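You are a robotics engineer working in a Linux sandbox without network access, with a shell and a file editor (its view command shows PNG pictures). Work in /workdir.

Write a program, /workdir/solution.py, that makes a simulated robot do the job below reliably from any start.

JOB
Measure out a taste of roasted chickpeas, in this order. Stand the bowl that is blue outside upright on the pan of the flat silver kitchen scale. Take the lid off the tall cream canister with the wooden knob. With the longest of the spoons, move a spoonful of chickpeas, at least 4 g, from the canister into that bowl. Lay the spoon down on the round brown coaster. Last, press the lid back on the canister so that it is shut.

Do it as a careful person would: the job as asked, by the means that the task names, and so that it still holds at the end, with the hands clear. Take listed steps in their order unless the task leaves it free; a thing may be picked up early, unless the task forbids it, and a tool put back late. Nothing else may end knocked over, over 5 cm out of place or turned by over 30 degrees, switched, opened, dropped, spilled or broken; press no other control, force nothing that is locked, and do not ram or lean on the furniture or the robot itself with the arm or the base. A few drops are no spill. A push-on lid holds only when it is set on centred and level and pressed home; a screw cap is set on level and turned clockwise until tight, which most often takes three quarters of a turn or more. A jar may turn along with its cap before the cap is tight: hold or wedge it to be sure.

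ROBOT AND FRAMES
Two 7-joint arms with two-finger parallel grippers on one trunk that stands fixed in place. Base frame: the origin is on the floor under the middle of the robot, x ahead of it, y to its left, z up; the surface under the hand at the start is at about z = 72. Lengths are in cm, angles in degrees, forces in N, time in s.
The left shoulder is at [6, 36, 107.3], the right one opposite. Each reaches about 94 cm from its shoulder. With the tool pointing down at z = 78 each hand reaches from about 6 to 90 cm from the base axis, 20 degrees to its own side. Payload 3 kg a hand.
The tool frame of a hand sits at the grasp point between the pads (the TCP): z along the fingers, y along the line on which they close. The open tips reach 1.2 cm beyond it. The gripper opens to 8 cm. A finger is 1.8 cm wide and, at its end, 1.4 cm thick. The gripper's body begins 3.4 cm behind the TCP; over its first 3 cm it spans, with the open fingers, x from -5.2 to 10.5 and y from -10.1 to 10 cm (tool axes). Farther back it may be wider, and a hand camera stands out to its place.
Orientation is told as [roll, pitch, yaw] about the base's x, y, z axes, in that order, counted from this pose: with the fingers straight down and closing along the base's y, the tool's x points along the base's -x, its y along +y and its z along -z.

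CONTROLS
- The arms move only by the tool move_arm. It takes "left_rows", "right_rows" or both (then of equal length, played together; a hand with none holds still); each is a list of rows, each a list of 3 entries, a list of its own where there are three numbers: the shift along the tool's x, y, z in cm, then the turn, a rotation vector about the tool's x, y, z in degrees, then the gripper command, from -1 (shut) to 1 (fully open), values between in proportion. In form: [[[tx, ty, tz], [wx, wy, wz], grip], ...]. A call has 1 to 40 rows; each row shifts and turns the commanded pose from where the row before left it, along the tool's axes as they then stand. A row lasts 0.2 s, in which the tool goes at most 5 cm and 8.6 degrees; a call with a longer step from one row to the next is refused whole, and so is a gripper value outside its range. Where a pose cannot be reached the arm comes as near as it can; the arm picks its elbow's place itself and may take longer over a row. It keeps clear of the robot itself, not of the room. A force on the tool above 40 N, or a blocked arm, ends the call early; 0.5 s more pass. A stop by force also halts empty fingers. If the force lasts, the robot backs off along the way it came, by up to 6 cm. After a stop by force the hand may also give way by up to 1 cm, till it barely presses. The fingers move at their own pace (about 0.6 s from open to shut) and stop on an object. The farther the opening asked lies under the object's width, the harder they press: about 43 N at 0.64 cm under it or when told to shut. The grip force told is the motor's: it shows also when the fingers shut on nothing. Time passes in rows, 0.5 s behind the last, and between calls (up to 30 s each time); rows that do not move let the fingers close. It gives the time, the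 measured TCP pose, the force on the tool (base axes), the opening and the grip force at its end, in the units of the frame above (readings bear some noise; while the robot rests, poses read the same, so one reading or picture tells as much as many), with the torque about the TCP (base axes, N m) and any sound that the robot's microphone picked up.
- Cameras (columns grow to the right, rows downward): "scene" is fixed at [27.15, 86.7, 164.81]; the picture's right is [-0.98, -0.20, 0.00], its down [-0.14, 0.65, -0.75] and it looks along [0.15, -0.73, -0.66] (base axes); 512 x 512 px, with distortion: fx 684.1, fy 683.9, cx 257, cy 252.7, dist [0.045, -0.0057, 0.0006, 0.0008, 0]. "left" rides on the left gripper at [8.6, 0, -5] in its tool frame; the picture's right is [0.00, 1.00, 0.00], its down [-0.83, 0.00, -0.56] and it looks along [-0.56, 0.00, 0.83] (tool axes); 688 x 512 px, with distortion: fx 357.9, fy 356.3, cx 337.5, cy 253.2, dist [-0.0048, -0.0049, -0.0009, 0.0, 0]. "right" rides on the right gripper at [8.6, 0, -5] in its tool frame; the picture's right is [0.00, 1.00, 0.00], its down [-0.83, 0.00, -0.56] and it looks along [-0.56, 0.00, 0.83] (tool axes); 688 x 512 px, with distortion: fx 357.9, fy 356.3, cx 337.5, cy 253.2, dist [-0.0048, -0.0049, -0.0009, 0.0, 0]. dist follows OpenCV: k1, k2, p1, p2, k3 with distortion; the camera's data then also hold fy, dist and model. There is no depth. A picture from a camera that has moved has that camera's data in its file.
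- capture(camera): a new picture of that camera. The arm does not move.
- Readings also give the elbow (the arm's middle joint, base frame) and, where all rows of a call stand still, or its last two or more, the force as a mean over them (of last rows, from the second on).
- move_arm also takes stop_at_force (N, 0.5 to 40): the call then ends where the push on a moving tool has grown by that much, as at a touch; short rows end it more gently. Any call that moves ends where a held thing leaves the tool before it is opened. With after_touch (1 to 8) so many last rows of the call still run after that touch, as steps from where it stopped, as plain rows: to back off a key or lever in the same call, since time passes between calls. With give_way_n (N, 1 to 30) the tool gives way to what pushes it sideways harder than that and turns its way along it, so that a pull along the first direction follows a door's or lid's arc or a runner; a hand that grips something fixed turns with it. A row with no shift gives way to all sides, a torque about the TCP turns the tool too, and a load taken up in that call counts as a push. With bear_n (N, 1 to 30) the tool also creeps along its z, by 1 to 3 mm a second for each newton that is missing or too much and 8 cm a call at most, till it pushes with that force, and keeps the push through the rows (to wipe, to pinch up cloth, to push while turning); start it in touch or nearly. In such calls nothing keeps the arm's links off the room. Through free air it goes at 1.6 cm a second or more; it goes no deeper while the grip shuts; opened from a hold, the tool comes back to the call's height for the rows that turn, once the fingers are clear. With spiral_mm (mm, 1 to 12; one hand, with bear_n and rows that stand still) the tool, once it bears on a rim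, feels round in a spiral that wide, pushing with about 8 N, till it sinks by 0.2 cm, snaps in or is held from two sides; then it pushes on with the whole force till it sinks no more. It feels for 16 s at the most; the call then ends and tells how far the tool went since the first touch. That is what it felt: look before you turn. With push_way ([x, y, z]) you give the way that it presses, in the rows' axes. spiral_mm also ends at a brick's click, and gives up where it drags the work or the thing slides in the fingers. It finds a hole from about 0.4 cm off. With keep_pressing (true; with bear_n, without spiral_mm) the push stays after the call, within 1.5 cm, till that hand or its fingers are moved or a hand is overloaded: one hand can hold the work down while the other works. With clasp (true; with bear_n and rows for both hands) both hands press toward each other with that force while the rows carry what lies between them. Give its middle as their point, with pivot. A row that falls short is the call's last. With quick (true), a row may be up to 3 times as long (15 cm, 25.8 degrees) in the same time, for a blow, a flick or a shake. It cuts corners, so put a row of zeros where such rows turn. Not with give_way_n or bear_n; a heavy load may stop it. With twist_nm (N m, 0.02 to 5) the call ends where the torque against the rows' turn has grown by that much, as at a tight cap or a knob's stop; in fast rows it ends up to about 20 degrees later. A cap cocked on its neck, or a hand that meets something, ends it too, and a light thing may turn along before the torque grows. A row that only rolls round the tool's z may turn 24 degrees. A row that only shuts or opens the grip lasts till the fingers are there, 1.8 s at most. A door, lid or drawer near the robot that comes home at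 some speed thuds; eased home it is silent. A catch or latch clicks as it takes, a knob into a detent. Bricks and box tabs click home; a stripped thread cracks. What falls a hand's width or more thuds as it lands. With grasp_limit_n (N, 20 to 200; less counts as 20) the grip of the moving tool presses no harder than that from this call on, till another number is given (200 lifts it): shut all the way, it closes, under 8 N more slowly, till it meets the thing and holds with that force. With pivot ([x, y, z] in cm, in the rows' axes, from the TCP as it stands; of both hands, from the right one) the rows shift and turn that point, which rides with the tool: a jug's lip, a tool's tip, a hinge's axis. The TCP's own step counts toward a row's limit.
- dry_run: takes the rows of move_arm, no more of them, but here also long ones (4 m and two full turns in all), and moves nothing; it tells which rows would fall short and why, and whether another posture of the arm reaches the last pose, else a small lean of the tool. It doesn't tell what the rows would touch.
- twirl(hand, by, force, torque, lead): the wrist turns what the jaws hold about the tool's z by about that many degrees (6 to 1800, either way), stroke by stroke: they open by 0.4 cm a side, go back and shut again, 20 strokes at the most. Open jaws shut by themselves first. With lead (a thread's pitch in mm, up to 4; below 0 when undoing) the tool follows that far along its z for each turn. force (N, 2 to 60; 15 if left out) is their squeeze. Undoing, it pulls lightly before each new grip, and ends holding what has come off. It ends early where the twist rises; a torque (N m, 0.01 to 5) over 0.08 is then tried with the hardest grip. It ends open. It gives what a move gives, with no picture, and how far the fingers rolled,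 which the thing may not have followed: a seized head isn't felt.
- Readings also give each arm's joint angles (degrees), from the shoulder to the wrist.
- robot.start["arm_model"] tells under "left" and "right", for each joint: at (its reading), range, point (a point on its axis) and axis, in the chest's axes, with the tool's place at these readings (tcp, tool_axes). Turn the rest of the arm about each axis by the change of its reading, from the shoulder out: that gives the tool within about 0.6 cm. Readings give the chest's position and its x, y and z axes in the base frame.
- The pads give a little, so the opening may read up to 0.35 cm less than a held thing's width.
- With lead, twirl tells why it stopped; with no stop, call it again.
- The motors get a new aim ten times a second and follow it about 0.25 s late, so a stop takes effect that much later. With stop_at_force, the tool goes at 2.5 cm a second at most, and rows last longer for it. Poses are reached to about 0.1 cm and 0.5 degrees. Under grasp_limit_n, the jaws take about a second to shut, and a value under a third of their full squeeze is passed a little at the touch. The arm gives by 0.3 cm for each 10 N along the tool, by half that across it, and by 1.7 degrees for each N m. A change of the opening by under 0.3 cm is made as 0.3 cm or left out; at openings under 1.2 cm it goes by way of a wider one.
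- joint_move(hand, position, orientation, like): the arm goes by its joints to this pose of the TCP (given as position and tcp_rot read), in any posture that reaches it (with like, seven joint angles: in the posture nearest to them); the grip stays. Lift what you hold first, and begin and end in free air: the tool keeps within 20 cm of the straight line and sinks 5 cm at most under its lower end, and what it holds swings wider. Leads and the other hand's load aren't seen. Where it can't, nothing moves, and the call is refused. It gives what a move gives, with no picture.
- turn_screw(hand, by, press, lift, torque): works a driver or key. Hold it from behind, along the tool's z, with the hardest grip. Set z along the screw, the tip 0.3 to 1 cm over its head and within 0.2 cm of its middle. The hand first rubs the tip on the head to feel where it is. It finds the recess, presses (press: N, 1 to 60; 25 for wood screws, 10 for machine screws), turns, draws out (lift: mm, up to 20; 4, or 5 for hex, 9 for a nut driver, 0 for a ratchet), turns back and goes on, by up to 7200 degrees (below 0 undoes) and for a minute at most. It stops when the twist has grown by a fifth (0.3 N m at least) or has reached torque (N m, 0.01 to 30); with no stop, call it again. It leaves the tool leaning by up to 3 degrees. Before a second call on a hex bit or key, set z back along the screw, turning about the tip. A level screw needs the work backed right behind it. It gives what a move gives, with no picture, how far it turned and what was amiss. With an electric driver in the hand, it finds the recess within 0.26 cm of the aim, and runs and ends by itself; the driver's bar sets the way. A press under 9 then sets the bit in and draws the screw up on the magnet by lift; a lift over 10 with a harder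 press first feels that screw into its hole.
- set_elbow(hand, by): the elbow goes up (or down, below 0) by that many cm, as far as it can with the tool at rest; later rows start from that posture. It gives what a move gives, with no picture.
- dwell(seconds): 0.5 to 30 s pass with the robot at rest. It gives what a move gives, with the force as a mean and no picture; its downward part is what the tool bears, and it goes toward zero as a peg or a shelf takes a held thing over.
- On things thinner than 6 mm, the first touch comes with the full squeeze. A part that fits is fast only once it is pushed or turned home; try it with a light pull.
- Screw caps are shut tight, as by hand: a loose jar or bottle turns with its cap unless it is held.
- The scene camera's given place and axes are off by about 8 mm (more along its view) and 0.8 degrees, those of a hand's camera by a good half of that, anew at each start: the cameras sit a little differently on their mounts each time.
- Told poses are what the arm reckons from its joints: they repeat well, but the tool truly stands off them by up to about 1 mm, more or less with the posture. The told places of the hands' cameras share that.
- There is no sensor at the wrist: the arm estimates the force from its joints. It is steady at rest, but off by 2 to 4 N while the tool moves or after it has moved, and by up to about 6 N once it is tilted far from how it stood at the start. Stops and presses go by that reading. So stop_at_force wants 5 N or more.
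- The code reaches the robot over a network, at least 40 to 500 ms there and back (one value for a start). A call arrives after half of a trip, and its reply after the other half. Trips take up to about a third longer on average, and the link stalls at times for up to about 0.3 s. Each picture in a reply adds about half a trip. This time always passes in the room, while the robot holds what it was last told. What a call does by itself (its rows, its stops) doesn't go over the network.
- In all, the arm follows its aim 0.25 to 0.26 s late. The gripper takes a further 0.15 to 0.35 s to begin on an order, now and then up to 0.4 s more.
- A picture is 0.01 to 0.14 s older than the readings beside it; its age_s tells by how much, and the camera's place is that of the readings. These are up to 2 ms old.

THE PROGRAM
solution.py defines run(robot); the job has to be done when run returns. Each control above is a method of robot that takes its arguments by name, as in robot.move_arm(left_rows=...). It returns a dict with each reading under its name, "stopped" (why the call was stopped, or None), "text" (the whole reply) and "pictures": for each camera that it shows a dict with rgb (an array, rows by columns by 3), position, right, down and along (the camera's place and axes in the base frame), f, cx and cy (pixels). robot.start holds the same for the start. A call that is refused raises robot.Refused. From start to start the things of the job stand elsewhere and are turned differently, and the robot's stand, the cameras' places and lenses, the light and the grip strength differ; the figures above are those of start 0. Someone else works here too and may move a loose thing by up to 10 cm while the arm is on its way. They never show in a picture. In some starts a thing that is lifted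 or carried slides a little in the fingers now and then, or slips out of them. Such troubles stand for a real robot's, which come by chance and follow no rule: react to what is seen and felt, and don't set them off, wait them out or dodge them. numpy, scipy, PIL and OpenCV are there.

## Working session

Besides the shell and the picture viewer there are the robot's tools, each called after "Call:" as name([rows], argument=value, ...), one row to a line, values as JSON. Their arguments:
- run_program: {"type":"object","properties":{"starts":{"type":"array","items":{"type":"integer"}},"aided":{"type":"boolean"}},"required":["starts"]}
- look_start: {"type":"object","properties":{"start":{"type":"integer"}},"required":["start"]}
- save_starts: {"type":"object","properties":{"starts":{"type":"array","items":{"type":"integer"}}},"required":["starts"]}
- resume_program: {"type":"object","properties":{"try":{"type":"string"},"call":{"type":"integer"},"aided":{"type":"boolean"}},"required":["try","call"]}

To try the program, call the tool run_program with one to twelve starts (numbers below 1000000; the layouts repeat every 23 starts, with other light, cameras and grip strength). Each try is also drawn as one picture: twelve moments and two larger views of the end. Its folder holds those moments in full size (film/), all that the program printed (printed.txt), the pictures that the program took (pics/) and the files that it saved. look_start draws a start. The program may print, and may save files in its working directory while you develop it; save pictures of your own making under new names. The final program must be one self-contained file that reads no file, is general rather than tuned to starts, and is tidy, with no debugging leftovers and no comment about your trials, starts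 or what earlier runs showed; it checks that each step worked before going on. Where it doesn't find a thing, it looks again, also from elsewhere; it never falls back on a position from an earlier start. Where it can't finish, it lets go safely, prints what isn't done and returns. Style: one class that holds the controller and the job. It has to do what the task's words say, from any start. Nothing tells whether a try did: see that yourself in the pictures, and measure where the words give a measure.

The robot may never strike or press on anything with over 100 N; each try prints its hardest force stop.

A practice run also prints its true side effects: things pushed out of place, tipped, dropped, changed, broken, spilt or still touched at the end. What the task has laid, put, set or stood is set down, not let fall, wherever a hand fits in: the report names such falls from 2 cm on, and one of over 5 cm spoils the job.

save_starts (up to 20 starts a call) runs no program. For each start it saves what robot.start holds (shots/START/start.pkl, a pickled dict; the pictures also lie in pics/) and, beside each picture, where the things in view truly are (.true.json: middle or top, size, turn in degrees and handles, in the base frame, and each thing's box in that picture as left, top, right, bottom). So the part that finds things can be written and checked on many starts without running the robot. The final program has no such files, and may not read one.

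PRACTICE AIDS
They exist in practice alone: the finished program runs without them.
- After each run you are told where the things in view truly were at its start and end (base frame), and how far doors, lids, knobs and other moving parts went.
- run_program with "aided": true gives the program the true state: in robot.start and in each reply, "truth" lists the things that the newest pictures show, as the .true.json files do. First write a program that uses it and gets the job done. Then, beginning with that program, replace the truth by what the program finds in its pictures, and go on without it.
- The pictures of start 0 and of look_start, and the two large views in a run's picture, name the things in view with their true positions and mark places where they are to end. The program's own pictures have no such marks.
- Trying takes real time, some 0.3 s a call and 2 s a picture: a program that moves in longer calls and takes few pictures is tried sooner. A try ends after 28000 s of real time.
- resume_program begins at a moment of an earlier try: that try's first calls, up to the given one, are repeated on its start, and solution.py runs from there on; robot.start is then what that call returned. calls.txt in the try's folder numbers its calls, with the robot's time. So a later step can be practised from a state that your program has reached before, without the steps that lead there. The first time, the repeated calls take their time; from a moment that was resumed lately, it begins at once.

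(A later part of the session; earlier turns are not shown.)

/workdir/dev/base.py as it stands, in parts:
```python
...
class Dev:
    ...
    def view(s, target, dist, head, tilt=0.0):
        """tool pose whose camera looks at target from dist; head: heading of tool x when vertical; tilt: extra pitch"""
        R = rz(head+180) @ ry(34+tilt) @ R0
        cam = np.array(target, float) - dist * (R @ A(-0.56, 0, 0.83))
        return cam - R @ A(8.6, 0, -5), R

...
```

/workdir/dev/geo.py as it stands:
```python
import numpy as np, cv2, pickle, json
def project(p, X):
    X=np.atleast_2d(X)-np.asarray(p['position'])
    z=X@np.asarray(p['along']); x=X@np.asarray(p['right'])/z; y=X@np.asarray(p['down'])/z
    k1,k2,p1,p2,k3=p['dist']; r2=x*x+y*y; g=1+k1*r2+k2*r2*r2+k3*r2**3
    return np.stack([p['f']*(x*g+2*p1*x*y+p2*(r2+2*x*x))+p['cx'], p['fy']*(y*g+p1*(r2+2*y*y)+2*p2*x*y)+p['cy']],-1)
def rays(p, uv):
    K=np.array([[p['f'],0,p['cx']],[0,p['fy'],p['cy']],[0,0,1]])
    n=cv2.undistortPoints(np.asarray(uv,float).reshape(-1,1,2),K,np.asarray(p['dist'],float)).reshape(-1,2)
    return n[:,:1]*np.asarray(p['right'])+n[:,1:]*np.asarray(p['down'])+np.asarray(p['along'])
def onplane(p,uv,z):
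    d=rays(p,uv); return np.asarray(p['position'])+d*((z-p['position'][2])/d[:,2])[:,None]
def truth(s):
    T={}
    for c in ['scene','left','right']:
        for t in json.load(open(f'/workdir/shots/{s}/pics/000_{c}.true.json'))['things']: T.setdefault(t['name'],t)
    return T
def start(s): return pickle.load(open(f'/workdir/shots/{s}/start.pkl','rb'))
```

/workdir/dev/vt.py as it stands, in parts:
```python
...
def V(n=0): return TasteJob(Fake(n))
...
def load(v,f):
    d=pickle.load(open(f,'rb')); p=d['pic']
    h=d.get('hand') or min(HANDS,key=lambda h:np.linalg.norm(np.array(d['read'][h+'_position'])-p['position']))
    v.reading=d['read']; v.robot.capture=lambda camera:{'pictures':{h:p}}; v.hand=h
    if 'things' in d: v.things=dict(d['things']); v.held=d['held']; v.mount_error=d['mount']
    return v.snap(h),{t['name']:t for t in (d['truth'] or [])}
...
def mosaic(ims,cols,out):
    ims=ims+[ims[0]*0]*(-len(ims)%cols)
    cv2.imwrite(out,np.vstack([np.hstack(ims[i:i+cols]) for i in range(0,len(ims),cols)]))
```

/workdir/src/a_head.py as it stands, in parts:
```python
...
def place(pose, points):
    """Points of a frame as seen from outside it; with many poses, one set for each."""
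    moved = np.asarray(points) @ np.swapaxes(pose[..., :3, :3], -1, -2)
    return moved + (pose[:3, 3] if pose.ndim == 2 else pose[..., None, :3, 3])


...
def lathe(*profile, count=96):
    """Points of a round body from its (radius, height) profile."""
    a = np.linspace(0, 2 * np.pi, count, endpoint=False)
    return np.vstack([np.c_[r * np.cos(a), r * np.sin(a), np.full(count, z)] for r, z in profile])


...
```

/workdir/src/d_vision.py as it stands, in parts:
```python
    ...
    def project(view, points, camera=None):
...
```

```bash
cd /workdir; cat src/e_job.py; cat dev/debug.py; cat dev/vt.py dev/ov.py dev/build.sh
```

```text
    def look(self, name, slack=0):
        """Update a thing's pose from a new picture; False if it isn't seen there."""
        view, known = self.snap(self.hand), self.things[name]
        finds = [self.fit(view, name, known, slack=slack)]
        if finds[0][1] < 0.75:
            for foot in {round(known[2, 3], 1), TABLE}:
                finds += [self.fit(view, name, guess, slack=slack)
                          for _, guess in self.candidates(view, name, foot) if apart(guess, known) < 25]
        pose, support, edges = max(finds, key=lambda find: find[1] * min(len(find[2]), 100))
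        if support < 0.55 or len(edges) < 30:
            return False
        if name == "lid" and self.lid_is_on():
            self.things["canister"] = shift(*pose[:2, 3], TABLE)
        self.things[name] = pose
        return True

    def lid_is_on(self):
        return self.held != "lid" and alike(self.things["lid"], shift(z=LID_SEAT) @ self.things["canister"], 0.8)

    def lookouts(self, point, heights):
        """Bring the camera over a point, to another side of it at each turn of the loop."""
        cost = np.zeros(len(HEADINGS))
        for height in heights:
            poses = shift(*point) @ HEADINGS @ shift(4, 6, height) @ turn(y=-20) @ turn(z=180) @ DOWN @ inv(CAMERA)
            best = self.roomiest(poses[:, None], cost=cost)
            cost += np.roll(0.5 * np.abs(np.linspace(-1, 1, len(cost))), best)
            self.travel(poses[best])
            yield

    def find(self, name, slack=0):
        """Look for a thing from here and, if need be, from other places."""
        if not self.look(name, slack):
            top = place(self.things[name], (0, 0, SOLID[name][3]))
            if not any(self.look(name, slack) for _ in self.lookouts(top, (28, 32, 36))):
                raise RuntimeError(f"the {name} is not to be seen")

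    def survey(self):
        """Find all things with both cameras, calibrate these, and map the clutter."""
        views = []
        for lap in range(3):
            for x, y, z, yaw, pitch in SURVEY:
                goals = {hand: self.stance(hand, x - 5 * lap, y + 5 * lap, z + 3 * lap, yaw, pitch) for hand in HANDS}
                self.play({hand: self.route(hand, [goals[hand]]) for hand in HANDS})
                views += [self.snap(hand) for hand in HANDS]
            self.identify(views)
            if len(self.things) == len(SHAPES):
                break
        else:
            raise RuntimeError("not found: " + ", ".join(set(SHAPES) - set(self.things)))
        self.calibrate(views)
        self.map_clutter(views)
        points = np.vstack([place(pose, BODY[name]) for name, pose in self.things.items()])
        points = points[points[:, 2] < TABLE + 2, :2]
        self.table_box = points.min(0), points.max(0)

    # ------------------------------------------------------------------ handling

    def take(self, name, plan):
        """Grasp a thing with the hand and grip that `plan` gives, and follow it if it is moved."""
        for _ in range(5):
            hand, grip = plan()
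            self.use(hand)
            self.opening[hand] = GAP[name]
            planned = self.things[name]
            self.travel(shift(z=HOVER) @ self.upright(name) @ grip)
            self.find(name)
            if alike(planned, self.things[name], 1.5, 25) and self.descend(name, grip) and self.grasp(name):
                return
        raise RuntimeError(f"the {name} could not be grasped")

    def upright(self, name):
        return shift(*self.things[name][:3, 3]) @ turn(z=heading(self.things[name]))

    def descend(self, name, grip):
        """Lower the open fingers round a thing; False if it has gone or something is in the way."""
        goal = self.upright(name) @ grip
        self.travel(shift(z=HOVER - 3) @ goal)
        there = self.move([shift(z=3) @ goal], 0.5, stop_at_force=GUARD_N) and self.look(name)
        if there and alike(goal, self.upright(name) @ grip, 0.8, 5):
            goal = self.upright(name) @ grip
            goals = [shift(z=2) @ goal, shift(z=-0.5 * (name == "spoon")) @ goal]
            self.move(goals, 0.4, stop_at_force=5 if name == "spoon" else GUARD_N)
            if self.tool()[2, 3] < goal[2, 3] + 0.4:
                if name == "spoon":
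                    self.rise(0.15)
                return True
        self.rise(HOVER - 3)
        self.find(name)
        return False

    def grasp(self, name):
        self.set_jaws(0.0)
        narrowest, widest = GRIP_WIDTH[name]
        if narrowest < self.reading[self.hand + "_gripper_width"] < widest:
            view = self.snap(self.hand)
            pose, support, _ = self.fit(view, name, self.things[name])
            if support > 0.4:
                self.held, self.in_hand = name, inv(self.tool()) @ pose
                self.hold_bias = inv(self.fit(view, name, pose, 0.4, LOOSE[name])[0]) @ pose
                return True
        self.set_jaws(GAP[name])
        self.rise(HOVER)
        self.find(name)
        return False

    def check_hold(self):
        """See how the held thing lies in the fingers now; gives the picture."""
        view = self.snap(self.hand)
        pose, support, _ = self.fit(view, self.held, self.things[self.held] @ inv(self.hold_bias), 0.8, LOOSE[self.held])
        if support > 0.45:
            self.things[self.held] = pose @ self.hold_bias
            self.in_hand = inv(self.tool()) @ self.things[self.held]
        return view

    def holding(self, pose):
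        """The tool pose that brings the held thing to a pose."""
        return pose @ inv(self.in_hand)

    def best_heading(self, target, path, ignore=()):
        """The turn about a target's axis at which the held thing is best led along a path there."""
        return target @ HEADINGS[self.roomiest(self.holding(target @ HEADINGS[:, None] @ path), ignore)]

    def release(self):
        name, self.held = self.held, None
        self.set_jaws(GAP[name])
        self.go([shift(z=3) @ self.tool(), shift(z=HOVER) @ self.tool()], 1.5)

    def set_down(self, pose, base=None):
        """Carry the held thing to a pose, lower it till it rests there, and let go."""
        name = self.held
        self.travel(shift(z=1.8) @ self.holding(pose), 2.0, 5.0, self.in_hand[:3, 3])
        self.check_hold()
        goal = self.holding(pose)
        beyond = 0.0 if name == "spoon" else 1.5
        touched = not self.move([shift(z=1.2) @ goal, shift(z=-beyond) @ goal], 0.3, stop_at_force=6)
        if touched and self.tool()[2, 3] > goal[2, 3] + 1.0:
            self.rise(2.0)
            raise RuntimeError(f"something is in the way of the {name}")
        self.release()

    # ------------------------------------------------------------------ the job

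    def stand_bowl(self):
        if self.held != "bowl":
            self.take("bowl", lambda: self.plan_transfer("bowl", RIM_GRIPS, self.pan_place(), "scale"))
            self.rise(3.4, 1.0)
            self.check_hold()
        self.set_down(self.best_heading(self.pan_place(), np.eye(4)[None], ("scale",)))
        self.find("bowl", LOOSE["bowl"])
        self.empty_grams = self.weigh()
        if not alike(self.things["bowl"], self.things["scale"] @ PAN, 2.6) or tilt(self.things["bowl"]) > 6:
            raise RuntimeError("the bowl does not stand in the middle of the pan")
        self.things["bowl"] = shift(*self.things["bowl"][:2, 3], TABLE + PAN[2, 3])

    def weigh(self):
        front = place(self.things["scale"] @ DISPLAY, (-4, 0, 0))
        for _ in self.lookouts(front, (26, 24, 28)):
            if self.look("scale"):
                return 0
        return None

    def knob_plan(self):
        return self.plan_transfer("lid", [KNOB_GRIP], shift(z=LID_SEAT) @ self.things["canister"], "canister")

    def open_canister(self):
        if self.held != "lid":
            self.take("lid", self.knob_plan)
            self.rise(3.0, 0.3)
            self.check_hold()
        self.set_down(self.free_place(self.hand, inv(self.in_hand), self.spoon_space()))
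        self.find("lid")

    def take_spoon(self, scooping):
        """Get the spoon into a hand that can do what is left, by way of the table if need be."""
        grips = SCOOP_GRIPS if scooping else np.vstack([SCOOP_GRIPS, CARRY_GRIPS[::2]])
        hand, grip, in_reach = self.plan_spoon(grips, scooping)
        if self.held or not in_reach:
            if not self.held:
                self.take("spoon", self.any_spoon_grip)
                self.rise(3.0, 1.0)
            self.set_down(self.free_place(hand, grip))
            self.find("spoon")

        def plan():
            hand, grip, in_reach = self.plan_spoon(grips, scooping)
            if not in_reach:
                raise RuntimeError("the spoon's handle is blocked")
            return hand, grip

        self.take("spoon", plan)
        self.rise(3.0, 1.0)
        self.check_hold()

    def any_spoon_grip(self):
        rooms = [self.room(hand, self.things["spoon"] @ CARRY_GRIPS, ("spoon", "coaster")) for hand in HANDS]
        hand, grip = np.unravel_index(np.argmax(merit(np.array(rooms)) - 0.01 * np.arange(len(CARRY_GRIPS))), (2, len(CARRY_GRIPS)))
        return HANDS[hand], CARRY_GRIPS[grip]

    def lead_spoon(self, poses, step, spin, **options):
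        self.go(self.holding(poses), step, spin, place(self.in_hand, SPOON_TIP[:3, 3]), **options)

    def serve(self):
        if self.held != "spoon":
            self.take_spoon(True)
        over = self.best_heading(self.things["canister"], SCOOP)
        self.travel(shift(z=4) @ self.holding(over @ SCOOP[0]))
        self.check_hold()
        self.find("canister")
        over = self.best_heading(self.things["canister"], SCOOP)
        self.travel(self.holding(over @ SCOOP[0]))
        self.lead_spoon(over @ SCOOP[1:], 0.4, 3.0, stop_at_force=10)
        self.check_hold()
        over = self.best_heading(self.things["bowl"], POUR)
        self.travel(self.holding(over @ POUR[0]), 1.0, 3.0, place(self.in_hand, (6.4, 0, 1.4)))
        self.check_hold()
        self.lead_spoon(over @ POUR[1:], 0.6, 4.0)
        self.stay(3)
        self.rise(6.0)
        self.weigh()

    def rest_spoon(self):
        if self.held != "spoon" or self.spoon_room(self.hand, inv(self.in_hand)[None], "coaster", SPOON_REST[None]) < LEAST_ROOM:
            self.take_spoon(False)
        over = self.best_heading(self.things["coaster"], SPOON_REST[None], ("coaster",))
        self.travel(shift(z=HOVER - 3) @ self.holding(over @ SPOON_REST))
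        self.find("coaster")
        self.set_down(self.best_heading(self.things["coaster"], SPOON_REST[None], ("coaster",)) @ SPOON_REST)
        self.find("spoon")

    def shut_canister(self):
        if self.held != "lid":
            self.take("lid", self.knob_plan)
            self.rise(2.0, 1.0)
        seat = self.best_heading(shift(z=LID_SEAT) @ self.things["canister"], np.eye(4)[None], ("canister",))
        self.travel(shift(z=4.5) @ self.holding(seat), 2.5)
        self.check_hold()
        self.find("canister")
        seat = shift(*self.things["canister"][:2, 3], TABLE + LID_SEAT) @ turn(z=heading(seat))
        self.travel(shift(z=3) @ self.holding(seat), ignore=("canister",))
        self.sounds = []
        self.move([shift(z=-0.5) @ self.holding(seat)], 0.25, stop_at_force=8)
        if self.things["lid"][2, 3] > seat[2, 3] + 0.6:
            self.stay(5, bear_n=12, spiral_mm=7)
        self.stay(8, bear_n=28)
        self.release()
        self.find("lid", LOOSE["lid"])

    def run(self):
        steps = (self.survey, self.stand_bowl, self.open_canister, self.serve, self.rest_spoon, self.shut_canister)
        for step in steps:
            self.do(step)
        self.park()

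    def do(self, step):
        step()


def run(robot):
    TasteJob(robot).run()


# ---- development harness (not part of the final program)
import pickle, time, traceback, json
NAMES={'bowl':'rinsing bowl','scale':'kitchen scale','coaster':'coaster','canister':'chickpea canister','lid':'lid','spoon':'spoon'}
class Spy:
    def __init__(s, robot): s.r=robot; s.start=robot.start; s.Refused=robot.Refused; s.truth={}; s.calls=0; s.fresh={}
    def __getattr__(s, name):
        def call(**kw):
            d=getattr(s.r,name)(**kw); s.calls+=1
            if d.get('truth') is not None and d.get('pictures'):
                s.fresh={t['name']:t for t in d['truth']}; s.truth.update(s.fresh)
            return d
        return call
class Debug(TasteJob):
    def __init__(s, robot):
        super().__init__(Spy(robot)); s.log=open('log.txt','w'); s.n=0; s.notes=[]
    def say(s,*a): print(f"[{s.robot.calls} {s.reading['clock']:.0f}s]",*a,file=s.log,flush=True)
    def err(s,name):
        t=s.robot.fresh.get(NAMES[name])
        if not t: return ''
        c=place(s.things[name],(0,0,{'bowl':3.4,'scale':.9,'coaster':.3,'canister':6.75,'lid':2.2,'spoon':.9}[name]))
        return f"err={(c-t['centre']).round(2).tolist()} tilt={tilt(s.things[name]):.0f}/{t.get('tilt')}"+(f" yaw={wrap(heading(s.things[name])-t['yaw']):.0f}" if name=='spoon' else '')
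    def snap(s,hand):
        v=super().snap(hand); s.n+=1; p=v['picture']
        pickle.dump({'pic':p,'truth':list(s.robot.fresh.values()),'read':{k:x for k,x in s.reading.items() if k not in('pictures','text','truth')},'things':dict(s.things),'held':s.held,'mount':s.mount_error,'hand':hand},open(f'p{s.n:02d}.pkl','wb'))
        return v
    def send(s,paths,**o):
        try: super().send(paths,**o)
        finally:
            h=list(paths)[0]; r=s.reading; d=inv(paths[h][-1])@s.tool(h)
            s.say(' mv',h[0],len(paths[h]),o or '',r[h+'_position'],f"d={np.linalg.norm(d[:3,3]):.2f}/{np.linalg.norm(rotvec(d)):.1f}",'F',r[h+'_wrist_force'],'w',r[h+'_gripper_width'],'q',np.round(r[h+'_joint angles']).astype(int).tolist(),f"tw={s.posture(h,s.tool(h))[2]:.0f}",r['stopped'] or '',r.get('heard') or '')
    def fit(s,view,name,*a,**k):
        r=super().fit(view,name,*a,**k); s.fits.append(f'{r[1]:.2f}/{len(r[2])}'); return r
    fits=[]
    def look(s,name,*a,**k):
        s.fits=[]; old=s.things[name]; r=super().look(name,*a,**k)
        s.say('look',f'p{s.n:02d}',name,r if isinstance(r,bool) else r is not None,s.fits,f'moved={apart(old,s.things[name]):.2f}',s.err(name))
        if apart(old,s.things[name])>1.5: s.notes.append(f'{name} moved {apart(old,s.things[name]):.0f}@{s.robot.calls}')
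        return r
    def grasp(s,name):
        s.fits=[]; r=super().grasp(name); s.say('grasp',f'p{s.n:02d}',name,r,s.fits,s.err(name),'in_hand',s.in_hand[:3,3].round(2),'bias',s.hold_bias[:3,3].round(2),rotvec(s.hold_bias).round(1)); return r
    def check_hold(s):
        s.fits=[]; old=s.in_hand; name=s.held; r=super().check_hold(); d=inv(old)@s.in_hand
        s.say('hold',f'p{s.n:02d}',name,s.fits,d[:3,3].round(2),rotvec(d).round(1),s.err(name)); return r
    def do(s,step,*a):
        s.say('STEP',step.__name__); r=super().do(step,*a)
        if step.__name__=='survey':
            s.say(' '.join(f"{n}{(p[:2,3]-s.robot.truth[NAMES[n]]['centre'][:2]).round(2)}" for n,p in s.things.items() if NAMES[n] in s.robot.truth))
            pickle.dump((s.things,s.clutter,s.table_box,s.mount_error),open('survey.pkl','wb'))
        return r
def run(robot):
    job=Debug(robot)
    try: job.run()
    except Exception as e:
        job.say(traceback.format_exc()); print('CRASH',repr(e)[:150])
    print(job.notes)
import sys,time,pickle,json,glob,os
exec(''.join(open(f).read() for f in sorted(glob.glob('/workdir/src/*.py'))))
from geo import truth,start
class Fake:
    def __init__(s,n): s.start=start(n%23)
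def V(n=0): return TasteJob(Fake(n))
NAMES={'bowl':'rinsing bowl','scale':'kitchen scale pan','coaster':'coaster','canister':'chickpea canister','lid':'lid','spoon':'spoon'}
def tpose(T,name):
    t=T[NAMES[name]]
    if name=='scale': return shift(t['top'][0]-1.8,t['top'][1],72)
    return shift(t['centre'][0],t['centre'][1],72 if name in('canister','bowl') and t['centre'][2]-t['size'][2]/2<72.1 else t['centre'][2]-t['size'][2]/2)@turn(z=t['yaw'] if name=='spoon' else 0)
def load(v,f):
    d=pickle.load(open(f,'rb')); p=d['pic']
    h=d.get('hand') or min(HANDS,key=lambda h:np.linalg.norm(np.array(d['read'][h+'_position'])-p['position']))
    v.reading=d['read']; v.robot.capture=lambda camera:{'pictures':{h:p}}; v.hand=h
    if 'things' in d: v.things=dict(d['things']); v.held=d['held']; v.mount_error=d['mount']
    return v.snap(h),{t['name']:t for t in (d['truth'] or [])}
def draw(v,view,items,k=1):
    im=cv2.resize(view['picture']['rgb'][...,::-1],None,fx=k,fy=k,interpolation=cv2.INTER_CUBIC)
    for c in cv2.findContours(view['hidden'],cv2.RETR_LIST,cv2.CHAIN_APPROX_SIMPLE)[0]: cv2.polylines(im,[c*k],True,(255,0,255),1)
    for name,pose in items:
        for pts,_ in v.outline(lambda p:v.project(view,place(pose,p)),name,4.0):
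            for u in v.project(view,place(pose,pts)): cv2.circle(im,tuple(np.round((u+0.5)*k-0.5).astype(int)),0 if k<3 else 1,(0,255,0),-1)
    return im
def crop(v,view,name,pose,size=300):
    u=v.project(view,place(pose,np.vstack([p[0] for p in SHAPES[name]]))); c=(u.min(0)+u.max(0))/2; w=(u.max(0)-u.min(0)).max()*1.12
    k=size/w; M=np.array([[k,0,size/2-k*c[0]],[0,k,size/2-k*c[1]]])
    im=cv2.warpAffine(view['picture']['rgb'][...,::-1].copy(),M,(size,size),flags=cv2.INTER_CUBIC)
    for pts,_ in v.outline(lambda p:v.project(view,place(pose,p)),name,8/k):
        for p in v.project(view,place(pose,pts)): cv2.circle(im,tuple(np.round(M@[*p,1]).astype(int)),0,(0,255,0),-1)
    return im
def mosaic(ims,cols,out):
    ims=ims+[ims[0]*0]*(-len(ims)%cols)
    cv2.imwrite(out,np.vstack([np.hstack(ims[i:i+cols]) for i in range(0,len(ims),cols)]))
# ov.py out cols size run:pic:name[:t] ...   overlay at believed pose, or true pose with :t ; red = edges found
from vt import *
ims=[]
for a in sys.argv[4:]:
    r,p,n,*t=a.split(':'); v=V(); view,T=load(v,glob.glob(f'/workdir/runs/{r.replace("_","_start")}/p{int(p):02d}.pkl')[0])
    pose=v.things[n]
    if t and t[0]=='t': pose=tpose(T,n)
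    if t and t[0]=='f': pose=v.fit(view,n,pose,slack=LOOSE.get(n,0) if len(t)>1 else 0)[0]
    im=draw(v,view,[(n,pose)]); e=v.edges(view,n,pose,0.3,v.screened(view,n,pose[2,3]+SOLID[n][3]))
    for q in e: cv2.circle(im,tuple(np.round(q[5:7]).astype(int)),1,(0,0,255) if q[7] else (255,200,0),-1)
    cv2.putText(im,a,(5,15),0,0.5,(0,255,255)); k=float(sys.argv[3]); ims.append(cv2.resize(im,None,fx=k,fy=k,interpolation=cv2.INTER_AREA))
mosaic(ims,int(sys.argv[2]),sys.argv[1])
#!/bin/bash
cd /workdir; cat src/*.py > solution.py; [ "$1" = final ] || cat dev/debug.py >> solution.py; python3 -c "import solution"; wc -l solution.py
```

```bash
cd /workdir/runs; ls; grep -E "look|grasp|hold|STEP" 009_start2/log.txt | tr -d , | cut -c1-150; cat ../dev/geo.py | head -30
```

```text
003_start0
004_start0
005_start0
006_start0
007_start1
007_start2
007_start3
007_start5
008_start0
008_start11
008_start14
008_start18
008_start19
008_start4
008_start6
008_start8
009_start0
009_start17
009_start2
009_start5
[0 0s] STEP survey
[9 8s] STEP stand_bowl
[12 25s] look p07 bowl True ['0.69/222' '0.69/222'] moved=0.06 err=[-0.06 0.2 0.0] tilt=0/0
[15 30s] look p08 bowl False ['0.00/18' '0.50/116'] moved=0.00 err=[-6.36 0.2 0.0] tilt=0/0
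[17 32s] look p09 bowl True ['0.00/15' '0.81/218'] moved=6.24 err=[-0.13 0.18 0.0] tilt=0/0
[19 33s] look p10 bowl True ['0.74/238' '0.74/238'] moved=0.08 err=[-0.1 0.26 0.0] tilt=0/0
[22 38s] look p11 bowl True ['0.58/121' '0.58/121'] moved=0.10 err=[-0.17 0.33 0.0] tilt=0/0
[25 43s] grasp p12 bowl True ['0.52/59' '0.64/73'] err=[0.13 -0.07 0.0] tilt=0/1 in_hand [0.33 6.09 7.14] bias [ 0.18 -0.05  0.03] [-0.5 -1.4  0. ]
[27 45s] hold p13 bowl ['0.70/86'] [-0.07 -0.56 -0.2 ] [-4.7 -0.2  0.1] err=[-0.27 0.17 0.3] tilt=5/4
[29 50s] hold p14 bowl ['0.57/69'] [ 0.   -0.28 -0.  ] [-1.2 -0.4  0. ] err=[-0.16 0.22 0.33] tilt=1/1
[33 57s] look p15 bowl True ['0.78/251'] moved=0.49 err=[0.17 0.14 -0.08] tilt=1/0
[35 59s] look p16 scale True ['0.81/96'] moved=0.34 err=[0.18 0.19 0.0] tilt=0/0
[35 59s] STEP open_canister
[37 63s] look p17 lid True ['0.81/141'] moved=0.18 err=[-0.01 0.19 0.0] tilt=0/0
[40 68s] look p18 lid True ['0.66/124' '0.65/123'] moved=0.05 err=[0.01 0.23 0.0] tilt=0/0
[46 76s] look p20 lid True ['0.82/138'] moved=0.06 err=[-0.03 0.24 0.1] tilt=0/0
[46 76s] grasp p20 lid False ['0.82/138'] err=[-0.03 0.24 0.1] tilt=0/0 in_hand [0.18 5.24 7.16] bias [ 0.18 -0.05  0.03] [-0.5 -1.4  0. ]
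[48 78s] look p21 lid True ['0.83/142'] moved=0.03 err=[-0.06 0.24 0.1] tilt=0/0
[51 83s] look p22 lid True ['0.71/131' '0.71/131'] moved=0.04 err=[-0.03 0.27 0.1] tilt=0/0
[54 88s] grasp p23 lid True ['0.48/75' '0.59/84'] err=[-0.13 0.17 0.1] tilt=0/0 in_hand [-0.01  0.13  3.93] bias [ 0.    0.   -0.06] [1.  0.1 0. ]
[56 91s] hold p24 lid ['0.69/107'] [-0.01 -0.02 -0.04] [ 0.3 -0.   0. ] err=[-0.04 0.27 0.04] tilt=0/0
[58 96s] hold p25 lid ['0.81/125'] [-0.02 -0.01 -0.01] [-0.1 -0.1  0. ] err=[0.01 0.34 0.03] tilt=0/0
[62 102s] look p26 lid True ['0.98/169'] moved=0.04 err=[-0.03 0.24 0.04] tilt=0/0
[62 102s] STEP serve
[64 107s] look p27 spoon True ['0.74/158' '0.75/159' '0.60/108' '0.18/39'] moved=0.14 err=[-0.22 -0.02 -0.0] tilt=3/0 yaw=0
[67 112s] look p28 spoon True ['0.83/227'] moved=0.04 err=[-0.24 -0.02 -0.0] tilt=4/0 yaw=-0
[71 118s] grasp p29 spoon True ['0.67/144' '0.85/153'] err=[-0.14 -0.02 -0.0] tilt=4/1 yaw=-1 in_hand [3.72 0.11 3.05] bias [ 0.01 -0.03  0.11] [-1.4 
[73 120s] hold p30 spoon ['0.84/158'] [ 0.   -0.02 -0.22] [-2.2  5.7  0.3] err=[-0.34 -0.11 -0.23] tilt=6/1 yaw=0
[75 126s] hold p31 spoon ['0.90/170'] [0.11 0.27 0.05] [9.9 2.5 0.8] err=[0.18 0.15 -0.37] tilt=58/49 yaw=-4
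[76 126s] look p32 canister False ['0.00/0' '0.19/28'] moved=0.00 err=[-0.13 0.17 0.05] tilt=0/0
[78 129s] look p33 canister True ['0.71/130' '0.71/130' '0.24/28'] moved=0.24 err=[0.1 0.11 0.05] tilt=0/0
[82 144s] hold p34 spoon ['0.91/172'] [ 0.44 -0.28 -0.41] [-14.4  -0.   -0.8] err=[0.6 0.86 -0.4] tilt=15/15 yaw=-1
[84 152s] hold p35 spoon ['0.58/149'] [ 0.24  0.57 -0.37] [24.7 -3.1  2.1] err=[1.01 0.76 -0.8] tilt=26/16 yaw=6
[89 162s] look p36 scale True ['0.85/60'] moved=0.02 err=[0.17 0.2 0.0] tilt=0/0
[89 162s] STEP rest_spoon
[91 167s] look p37 coaster True ['0.97/112'] moved=0.15 err=[0.05 0.06 0.0] tilt=0/0
[93 170s] hold p38 spoon ['0.75/154'] [ 0.08 -0.31 -0.12] [-10.1   1.3  -2.8] err=[1.26 -0.06 -1.2] tilt=10/18 yaw=-1
[97 177s] look p39 spoon True ['0.54/99' '0.61/117' '0.34/64' '0.10/21' '0.53/98' '0.38/71' '0.10/19'] moved=0.94 err=[0.33 0.15 0.1] tilt=0/2 yaw=-0
[97 177s] STEP shut_canister
[99 181s] look p40 lid True ['0.91/166'] moved=0.14 err=[0.08 0.15 0.04] tilt=0/0
[102 186s] look p41 lid True ['0.81/159'] moved=0.06 err=[0.14 0.14 0.04] tilt=0/0
[105 190s] grasp p42 lid True ['0.64/107' '0.76/122'] err=[0.14 0.04 0.04] tilt=0/0 in_hand [-0.08  0.02  3.98] bias [ 0.   -0.01 -0.09] [-0.  -0.9 -0
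[108 196s] hold p43 lid ['0.76/118'] [ 0.05 -0.    0.  ] [-0.5 -0.   0. ] err=[0.1 0.07 0.06] tilt=0/0
[109 196s] look p44 canister False ['0.54/57' '0.45/53'] moved=0.00 err=[0.1 0.11 0.05] tilt=0/0
[111 198s] look p45 canister True ['0.72/39' '0.72/39' '0.30/31'] moved=0.08 err=[0.14 0.05 0.05] tilt=0/0
    s.say('STEP'step.__name__); r=super().do(step*a)
import numpy as np, cv2, pickle, json
def project(p, X):
    X=np.atleast_2d(X)-np.asarray(p['position'])
    z=X@np.asarray(p['along']); x=X@np.asarray(p['right'])/z; y=X@np.asarray(p['down'])/z
    k1,k2,p1,p2,k3=p['dist']; r2=x*x+y*y; g=1+k1*r2+k2*r2*r2+k3*r2**3
    return np.stack([p['f']*(x*g+2*p1*x*y+p2*(r2+2*x*x))+p['cx'], p['fy']*(y*g+p1*(r2+2*y*y)+2*p2*x*y)+p['cy']],-1)
def rays(p, uv):
    K=np.array([[p['f'],0,p['cx']],[0,p['fy'],p['cy']],[0,0,1]])
    n=cv2.undistortPoints(np.asarray(uv,float).reshape(-1,1,2),K,np.asarray(p['dist'],float)).reshape(-1,2)
    return n[:,:1]*np.asarray(p['right'])+n[:,1:]*np.asarray(p['down'])+np.asarray(p['along'])
def onplane(p,uv,z):
    d=rays(p,uv); return np.asarray(p['position'])+d*((z-p['position'][2])/d[:,2])[:,None]
def truth(s):
    T={}
    for c in ['scene','left','right']:
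        for t in json.load(open(f'/workdir/shots/{s}/pics/000_{c}.true.json'))['things']: T.setdefault(t['name'],t)
    return T
def start(s): return pickle.load(open(f'/workdir/shots/{s}/start.pkl','rb'))
```

```bash
cd /workdir/dev; cat > t7.py <<'E'
from vt import *
ims=[]
for a in sys.argv[1:]:
    r,p=a.split(':'); v=V(); view,T=load(v,glob.glob(f'/workdir/runs/{r.replace("_","_start")}/p{int(p):02d}.pkl')[0])
    im=view['picture']['rgb'][...,::-1].copy(); cv2.putText(im,a,(5,15),0,0.5,(0,255,255)); ims.append(im)
mosaic(ims,2,'m0.png')
E
python3 t7.py 009_2:16 009_2:36 009_2:34 009_2:35; sed -n 1,200p ../runs/009_start2/log.txt | grep -A12 "p18" | cut -c1-220
```

```text
[40 68s] look p18 lid True ['0.66/124', '0.65/123'] moved=0.05 err=[0.01, 0.23, 0.0] tilt=0/0
[41 71s]  mv l 9 {'stop_at_force': 7.0} [69.83, -2.63, 88.02] d=0.07/0.2 F[-0.4, 0.6, -0.4] w 4.61 q [16, 50, 22, 74, -19, 59, -20] tw=-29  
[42 73s]  mv l 3  [69.82, -2.63, 88.04] d=0.02/0.4 F[-0.1, 0.6, -0.4] w 1.94 q [16, 50, 22, 74, -19, 60, -20] tw=-29  pop
[44 75s]  mv l 3  [69.81, -2.63, 88.04] d=0.01/0.0 F[-0.1, 0.6, -0.2] w 4.64 q [16, 50, 22, 74, -19, 60, -20] tw=-29  snap
[45 76s]  mv l 5  [69.75, -2.56, 101.1] d=0.11/0.0 F[1.9, 1.1, -0.7] w 4.64 q [16, 42, 23, 68, -16, 73, -22] tw=-29  
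[46 76s] look p20 lid True ['0.82/138'] moved=0.06 err=[-0.03, 0.24, 0.1] tilt=0/0
[46 76s] grasp p20 lid False ['0.82/138'] err=[-0.03, 0.24, 0.1] tilt=0/0 in_hand [0.18 5.24 7.16] bias [ 0.18 -0.05  0.03] [-0.5 -1.4  0. ]
[47 78s]  mv l 2  [69.94, -2.57, 100.98] d=0.10/0.2 F[1.3, 1.0, -0.2] w 4.64 q [16, 43, 23, 67, -16, 73, -22] tw=-29  
[48 78s] look p21 lid True ['0.83/142'] moved=0.03 err=[-0.06, 0.24, 0.1] tilt=0/0
[49 79s]  mv l 2  [69.86, -2.58, 98.09] d=0.05/0.5 F[-0.2, 0.4, -0.7] w 4.64 q [16, 43, 23, 71, -16, 68, -21] tw=-29  
[50 83s]  mv l 15 {'stop_at_force': 7.0} [69.8, -2.56, 91.0] d=0.07/0.2 F[0.7, 0.8, -0.3] w 4.64 q [15, 48, 23, 74, -19, 62, -20] tw=-29  
[51 83s] look p22 lid True ['0.71/131', '0.71/131'] moved=0.04 err=[-0.03, 0.27, 0.1] tilt=0/0
[52 86s]  mv l 9 {'stop_at_force': 7.0} [69.91, -2.5, 88.12] d=0.09/0.1 F[0.4, -0.4, -0.7] w 4.64 q [16, 50, 22, 74, -20, 60, -19] tw=-29  
```

View /workdir/dev/m0.png

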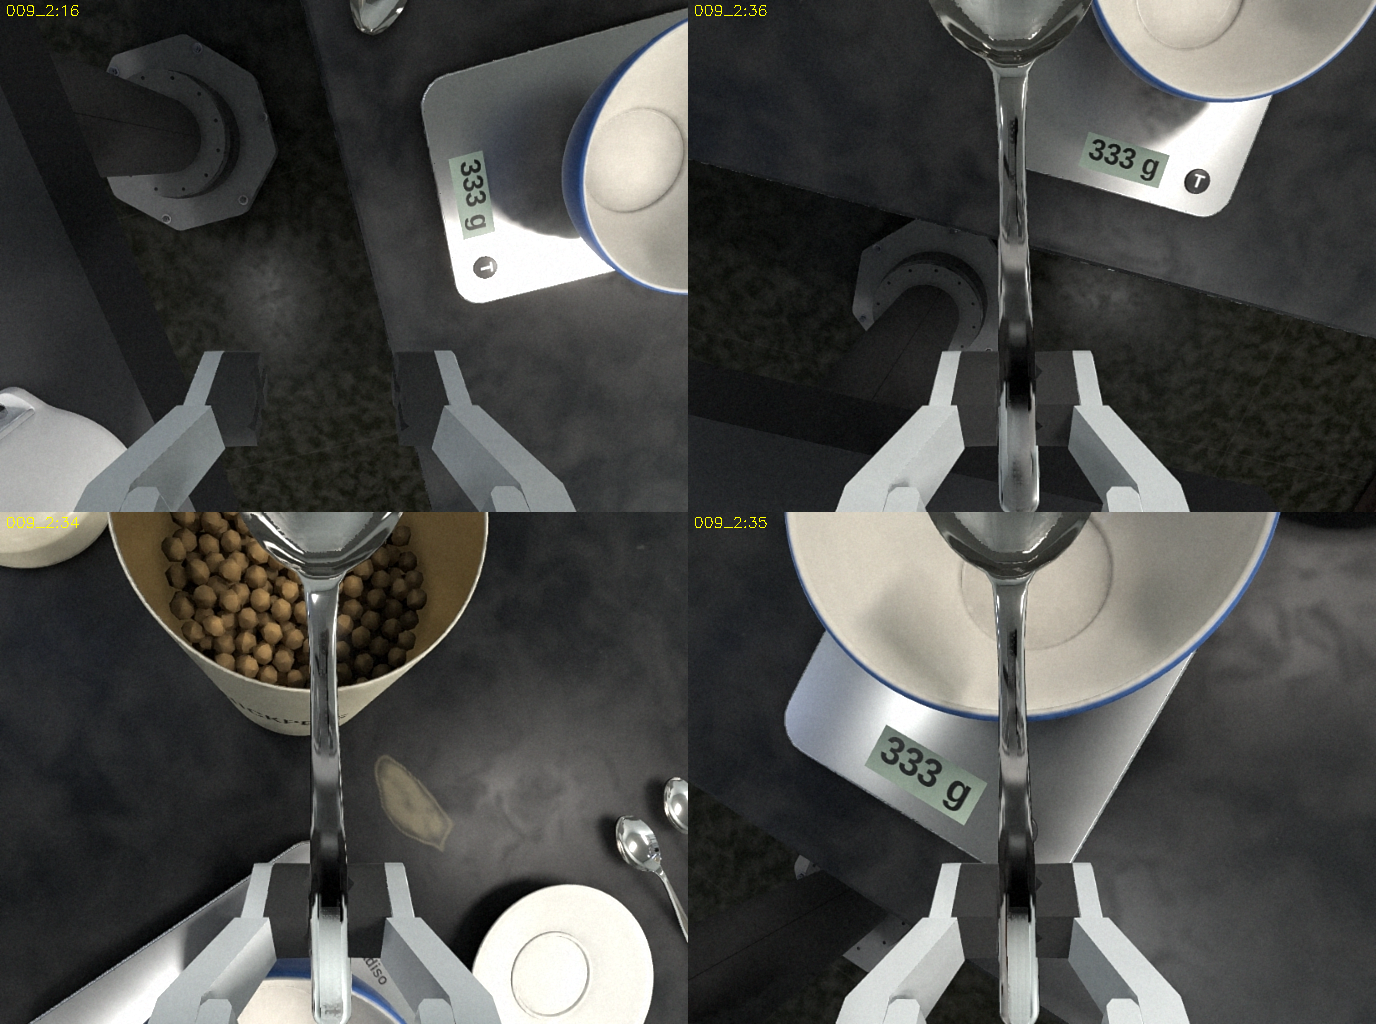

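```bash
cd /workdir/dev; grep -E "look|grasp|hold|STEP" ../runs/009_start5/log.txt | tr -d , | cut -c1-150 | sed -n '/serve/,/rest_spoon/p'; ls ../runs/007_start1 ../runs/006_start0 ../runs/006_start0/pics; cat ../runs/009_start5/printed.txt | head -30; python3 -c "
import json
for t in json.load(open('/workdir/shots/2/pics/000_scene.true.json'))['things']: print(t)
" | cut -c1-250
```

```text
[44 79s] STEP serve
[46 81s] look p20 spoon True ['0.80/170'] moved=0.14 err=[0.06 -0.11 -0.0] tilt=4/0 yaw=0
[49 86s] look p21 spoon True ['0.85/239'] moved=0.08 err=[0.13 -0.14 0.0] tilt=4/0 yaw=0
[53 91s] grasp p22 spoon True ['0.75/138' '0.82/152'] err=[0.03 -0.04 0.0] tilt=4/1 yaw=-1 in_hand [3.63 0.07 3.04] bias [ 0.01 -0.03  0.21] [-1.7 -1.
[55 93s] hold p23 spoon ['0.83/151'] [-0.01 -0.01 -0.09] [-0.6 -0.7  0. ] err=[0.21 -0.13 -0.11] tilt=1/1 yaw=1
[57 97s] hold p24 spoon ['0.60/160'] [ 0.42  0.18 -0.25] [ 6.6 -0.3  0.9] err=[0.07 -0.01 -0.59] tilt=55/56 yaw=-1
[58 97s] look p25 canister False ['0.00/0' '0.17/36'] moved=0.00 err=[-0.01 -0.14 0.05] tilt=0/0
[60 100s] look p26 canister True ['0.75/131' '0.76/133' '0.14/26'] moved=0.02 err=[0.01 -0.15 0.05] tilt=0/0
[64 114s] hold p27 spoon ['0.68/156'] [-0.34 -0.21 -0.11] [-5.7 -3.8 -0.7] err=[0.21 0.06 -0.44] tilt=11/8 yaw=1
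[66 122s] hold p28 spoon ['0.65/155'] [-0.01 -0.01 -0.01] [-1.2  0.1 -0.4] err=[0.2 -0.1 -0.49] tilt=6/2 yaw=0
[71 132s] look p29 scale True ['0.75/52'] moved=0.21 err=[0.1 0.08 0.0] tilt=0/0
[71 132s] STEP rest_spoon
../runs/006_start0:
c0.pkl
c0.png
c1.pkl
c1.png
c1l.pkl
c1l.png
c2.pkl
c2.png
c3.pkl
c3.png
c4.pkl
c4.png
c5.pkl
c5.png
c5r.pkl
c5r.png
c6.pkl
c6.png
c7.pkl
c7.png
calls.txt
film
film.png
pics
printed.txt
solution.py

../runs/006_start0/pics:
067_scene.json
067_scene.png
071_right.json
071_right.png
075_right.json
075_right.png
076_left.json
076_left.png
078_right.json
078_right.png
080_right.json
080_right.png
083_right.json
083_right.png
087_scene.json
087_scene.png
088_right.json
088_right.png
090_right.json
090_right.png
094_right.json
094_right.png

../runs/007_start1:
calls.txt
film
film.png
k12.pkl
k12.png
k4.pkl
k4.png
kgrip.pkl
kgrip.png
koff0.15.pkl
koff0.15.png
koff0.3.pkl
koff0.3.png
koff0.5.pkl
koff0.5.png
kpress.pkl
kpress.png
kpull.pkl
kpull.png
kspiral.pkl
kspiral.png
kup.pkl
kup.png
pics
printed.txt
solution.py
v1l.pkl
v1l.png
v1r.pkl
v1r.png
v2l.pkl
v2l.png
v2r.pkl
v2r.png
CRASH RuntimeError('the right hand stopped short: out of reach')
[]
{'name': 'rinsing bowl', 'centre': [52.8, 22.7, 75.4], 'size': [15.0, 14.8, 6.8], 'yaw': -160.0, 'tilt': 0, 'foot_top_z': [72.0, 78.8], 'box': [339, 197, 423, 261]}
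{'name': 'kitchen scale pan', 'top': [55.8, -21.0, 73.8], 'size': [14.6, 14.0], 'yaw': -90.0}
{'name': 'chickpea canister', 'centre': [69.8, -2.8, 78.7], 'size': [10.6, 10.6, 13.5], 'yaw': -47.0, 'tilt': 0, 'foot_top_z': [72.0, 85.5], 'box': [202, 268, 272, 338]}
{'name': 'spoon', 'centre': [45.6, -0.7, 72.9], 'size': [18.9, 3.9, 1.8], 'yaw': -122.0, 'tilt': 0, 'foot_top_z': [72.0, 73.8], 'handles': [[47.0, 1.5, 72.8]], 'box': [213, 203, 294, 241]}
{'name': 'coaster', 'centre': [87.7, 14.8, 72.3], 'size': [10.0, 10.0, 0.6], 'yaw': 23.0, 'tilt': 0, 'foot_top_z': [72.0, 72.6], 'box': [324, 379, 398, 446]}
{'name': 'kitchen scale tare button', 'centre': [45.4, -26.5, 73.9], 'handles': [[45.4, -26.5, 74.1]], 'moves': 'slides', 'axis': [0.0, 0.0, -1.0], 'now': -0.0, 'shut_open': [0.0, 0.2], 'box': [120, 212, 129, 219]}
{'name': 'kitchen scale', 'centre': [54.0, -21.0, 72.9], 'size': [17.0, 22.0, 1.8], 'yaw': -90.0, 'tilt': 0, 'foot_top_z': [72.0, 73.8], 'box': [85, 209, 195, 288]}
{'name': 'lid', 'centre': [69.8, -2.8, 86.3], 'size': [11.2, 11.2, 4.4], 'yaw': -47.0, 'tilt': 0, 'foot_top_z': [84.1, 88.5], 'handles': [[69.8, -2.8, 88.0]], 'box': [200, 228, 273, 286]}
{'name': 'mug', 'centre': [76.4, 38.2, 84.4], 'size': [9.8, 6.8, 8.0], 'yaw': -114.0, 'tilt': 180, 'foot_top_z': [80.4, 88.4], 'handles': [[74.6, 34.1, 83.5]], 'box': [489, 274, 520, 327]}
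{'name': 'saucer', 'centre': [72.5, -30.5, 72.9], 'size': [13.5, 13.3, 1.8], 'yaw': -90.0, 'tilt': 0, 'foot_top_z': [72.0, 73.8], 'box': [18, 288, 108, 352]}
{'name': 'mug', 'centre': [83.3, 37.5, 84.4], 'size': [9.8, 6.8, 8.0], 'yaw': -128.0, 'tilt': 180, 'foot_top_z': [80.4, 88.4], 'handles': [[80.5, 34.0, 83.5]], 'box': [503, 308, 520, 341]}
{'name': 'paper napkin', 'centre': [77.5, 49.9, 81.2], 'corners': [[85.4, 43.1, 80.8], [85.4, 56.7, 80.8], [70.7, 56.6, 83.7], [70.4, 43.0, 83.4]], 'top_z': 83.7, 'own_corners': [[70.7, 56.6, 83.7], [70.4, 43.0, 83.4], [85.4, 43.1, 80.8], [85.4, 56.7
```

```bash
cd /workdir/dev; python3 - <<'E'
from vt import *
ims=[]
for a in '009_2:33 009_5:26 009_5:27 009_5:29'.split():
    r,p=a.split(':'); v=V(); view,T=load(v,glob.glob(f'/workdir/runs/{r.replace("_","_start")}/p{int(p):02d}.pkl')[0])
    im=view['picture']['rgb'][...,::-1].copy(); cv2.putText(im,a,(5,15),0,0.5,(0,255,255))
    if p in('33','26','27'):
        for dz,col in((3,(0,255,0)),(4,(255,0,0)),(5,(0,0,255)),(6,(255,255,0))):
            for u in v.project(view,place(v.things['canister'],lathe((5.1,13.5-dz),count=40))): cv2.circle(im,tuple(np.round(u).astype(int)),1,col,-1)
    ims.append(im)
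mosaic(ims,2,'m0.png')
E
```

```text
(no output)
```

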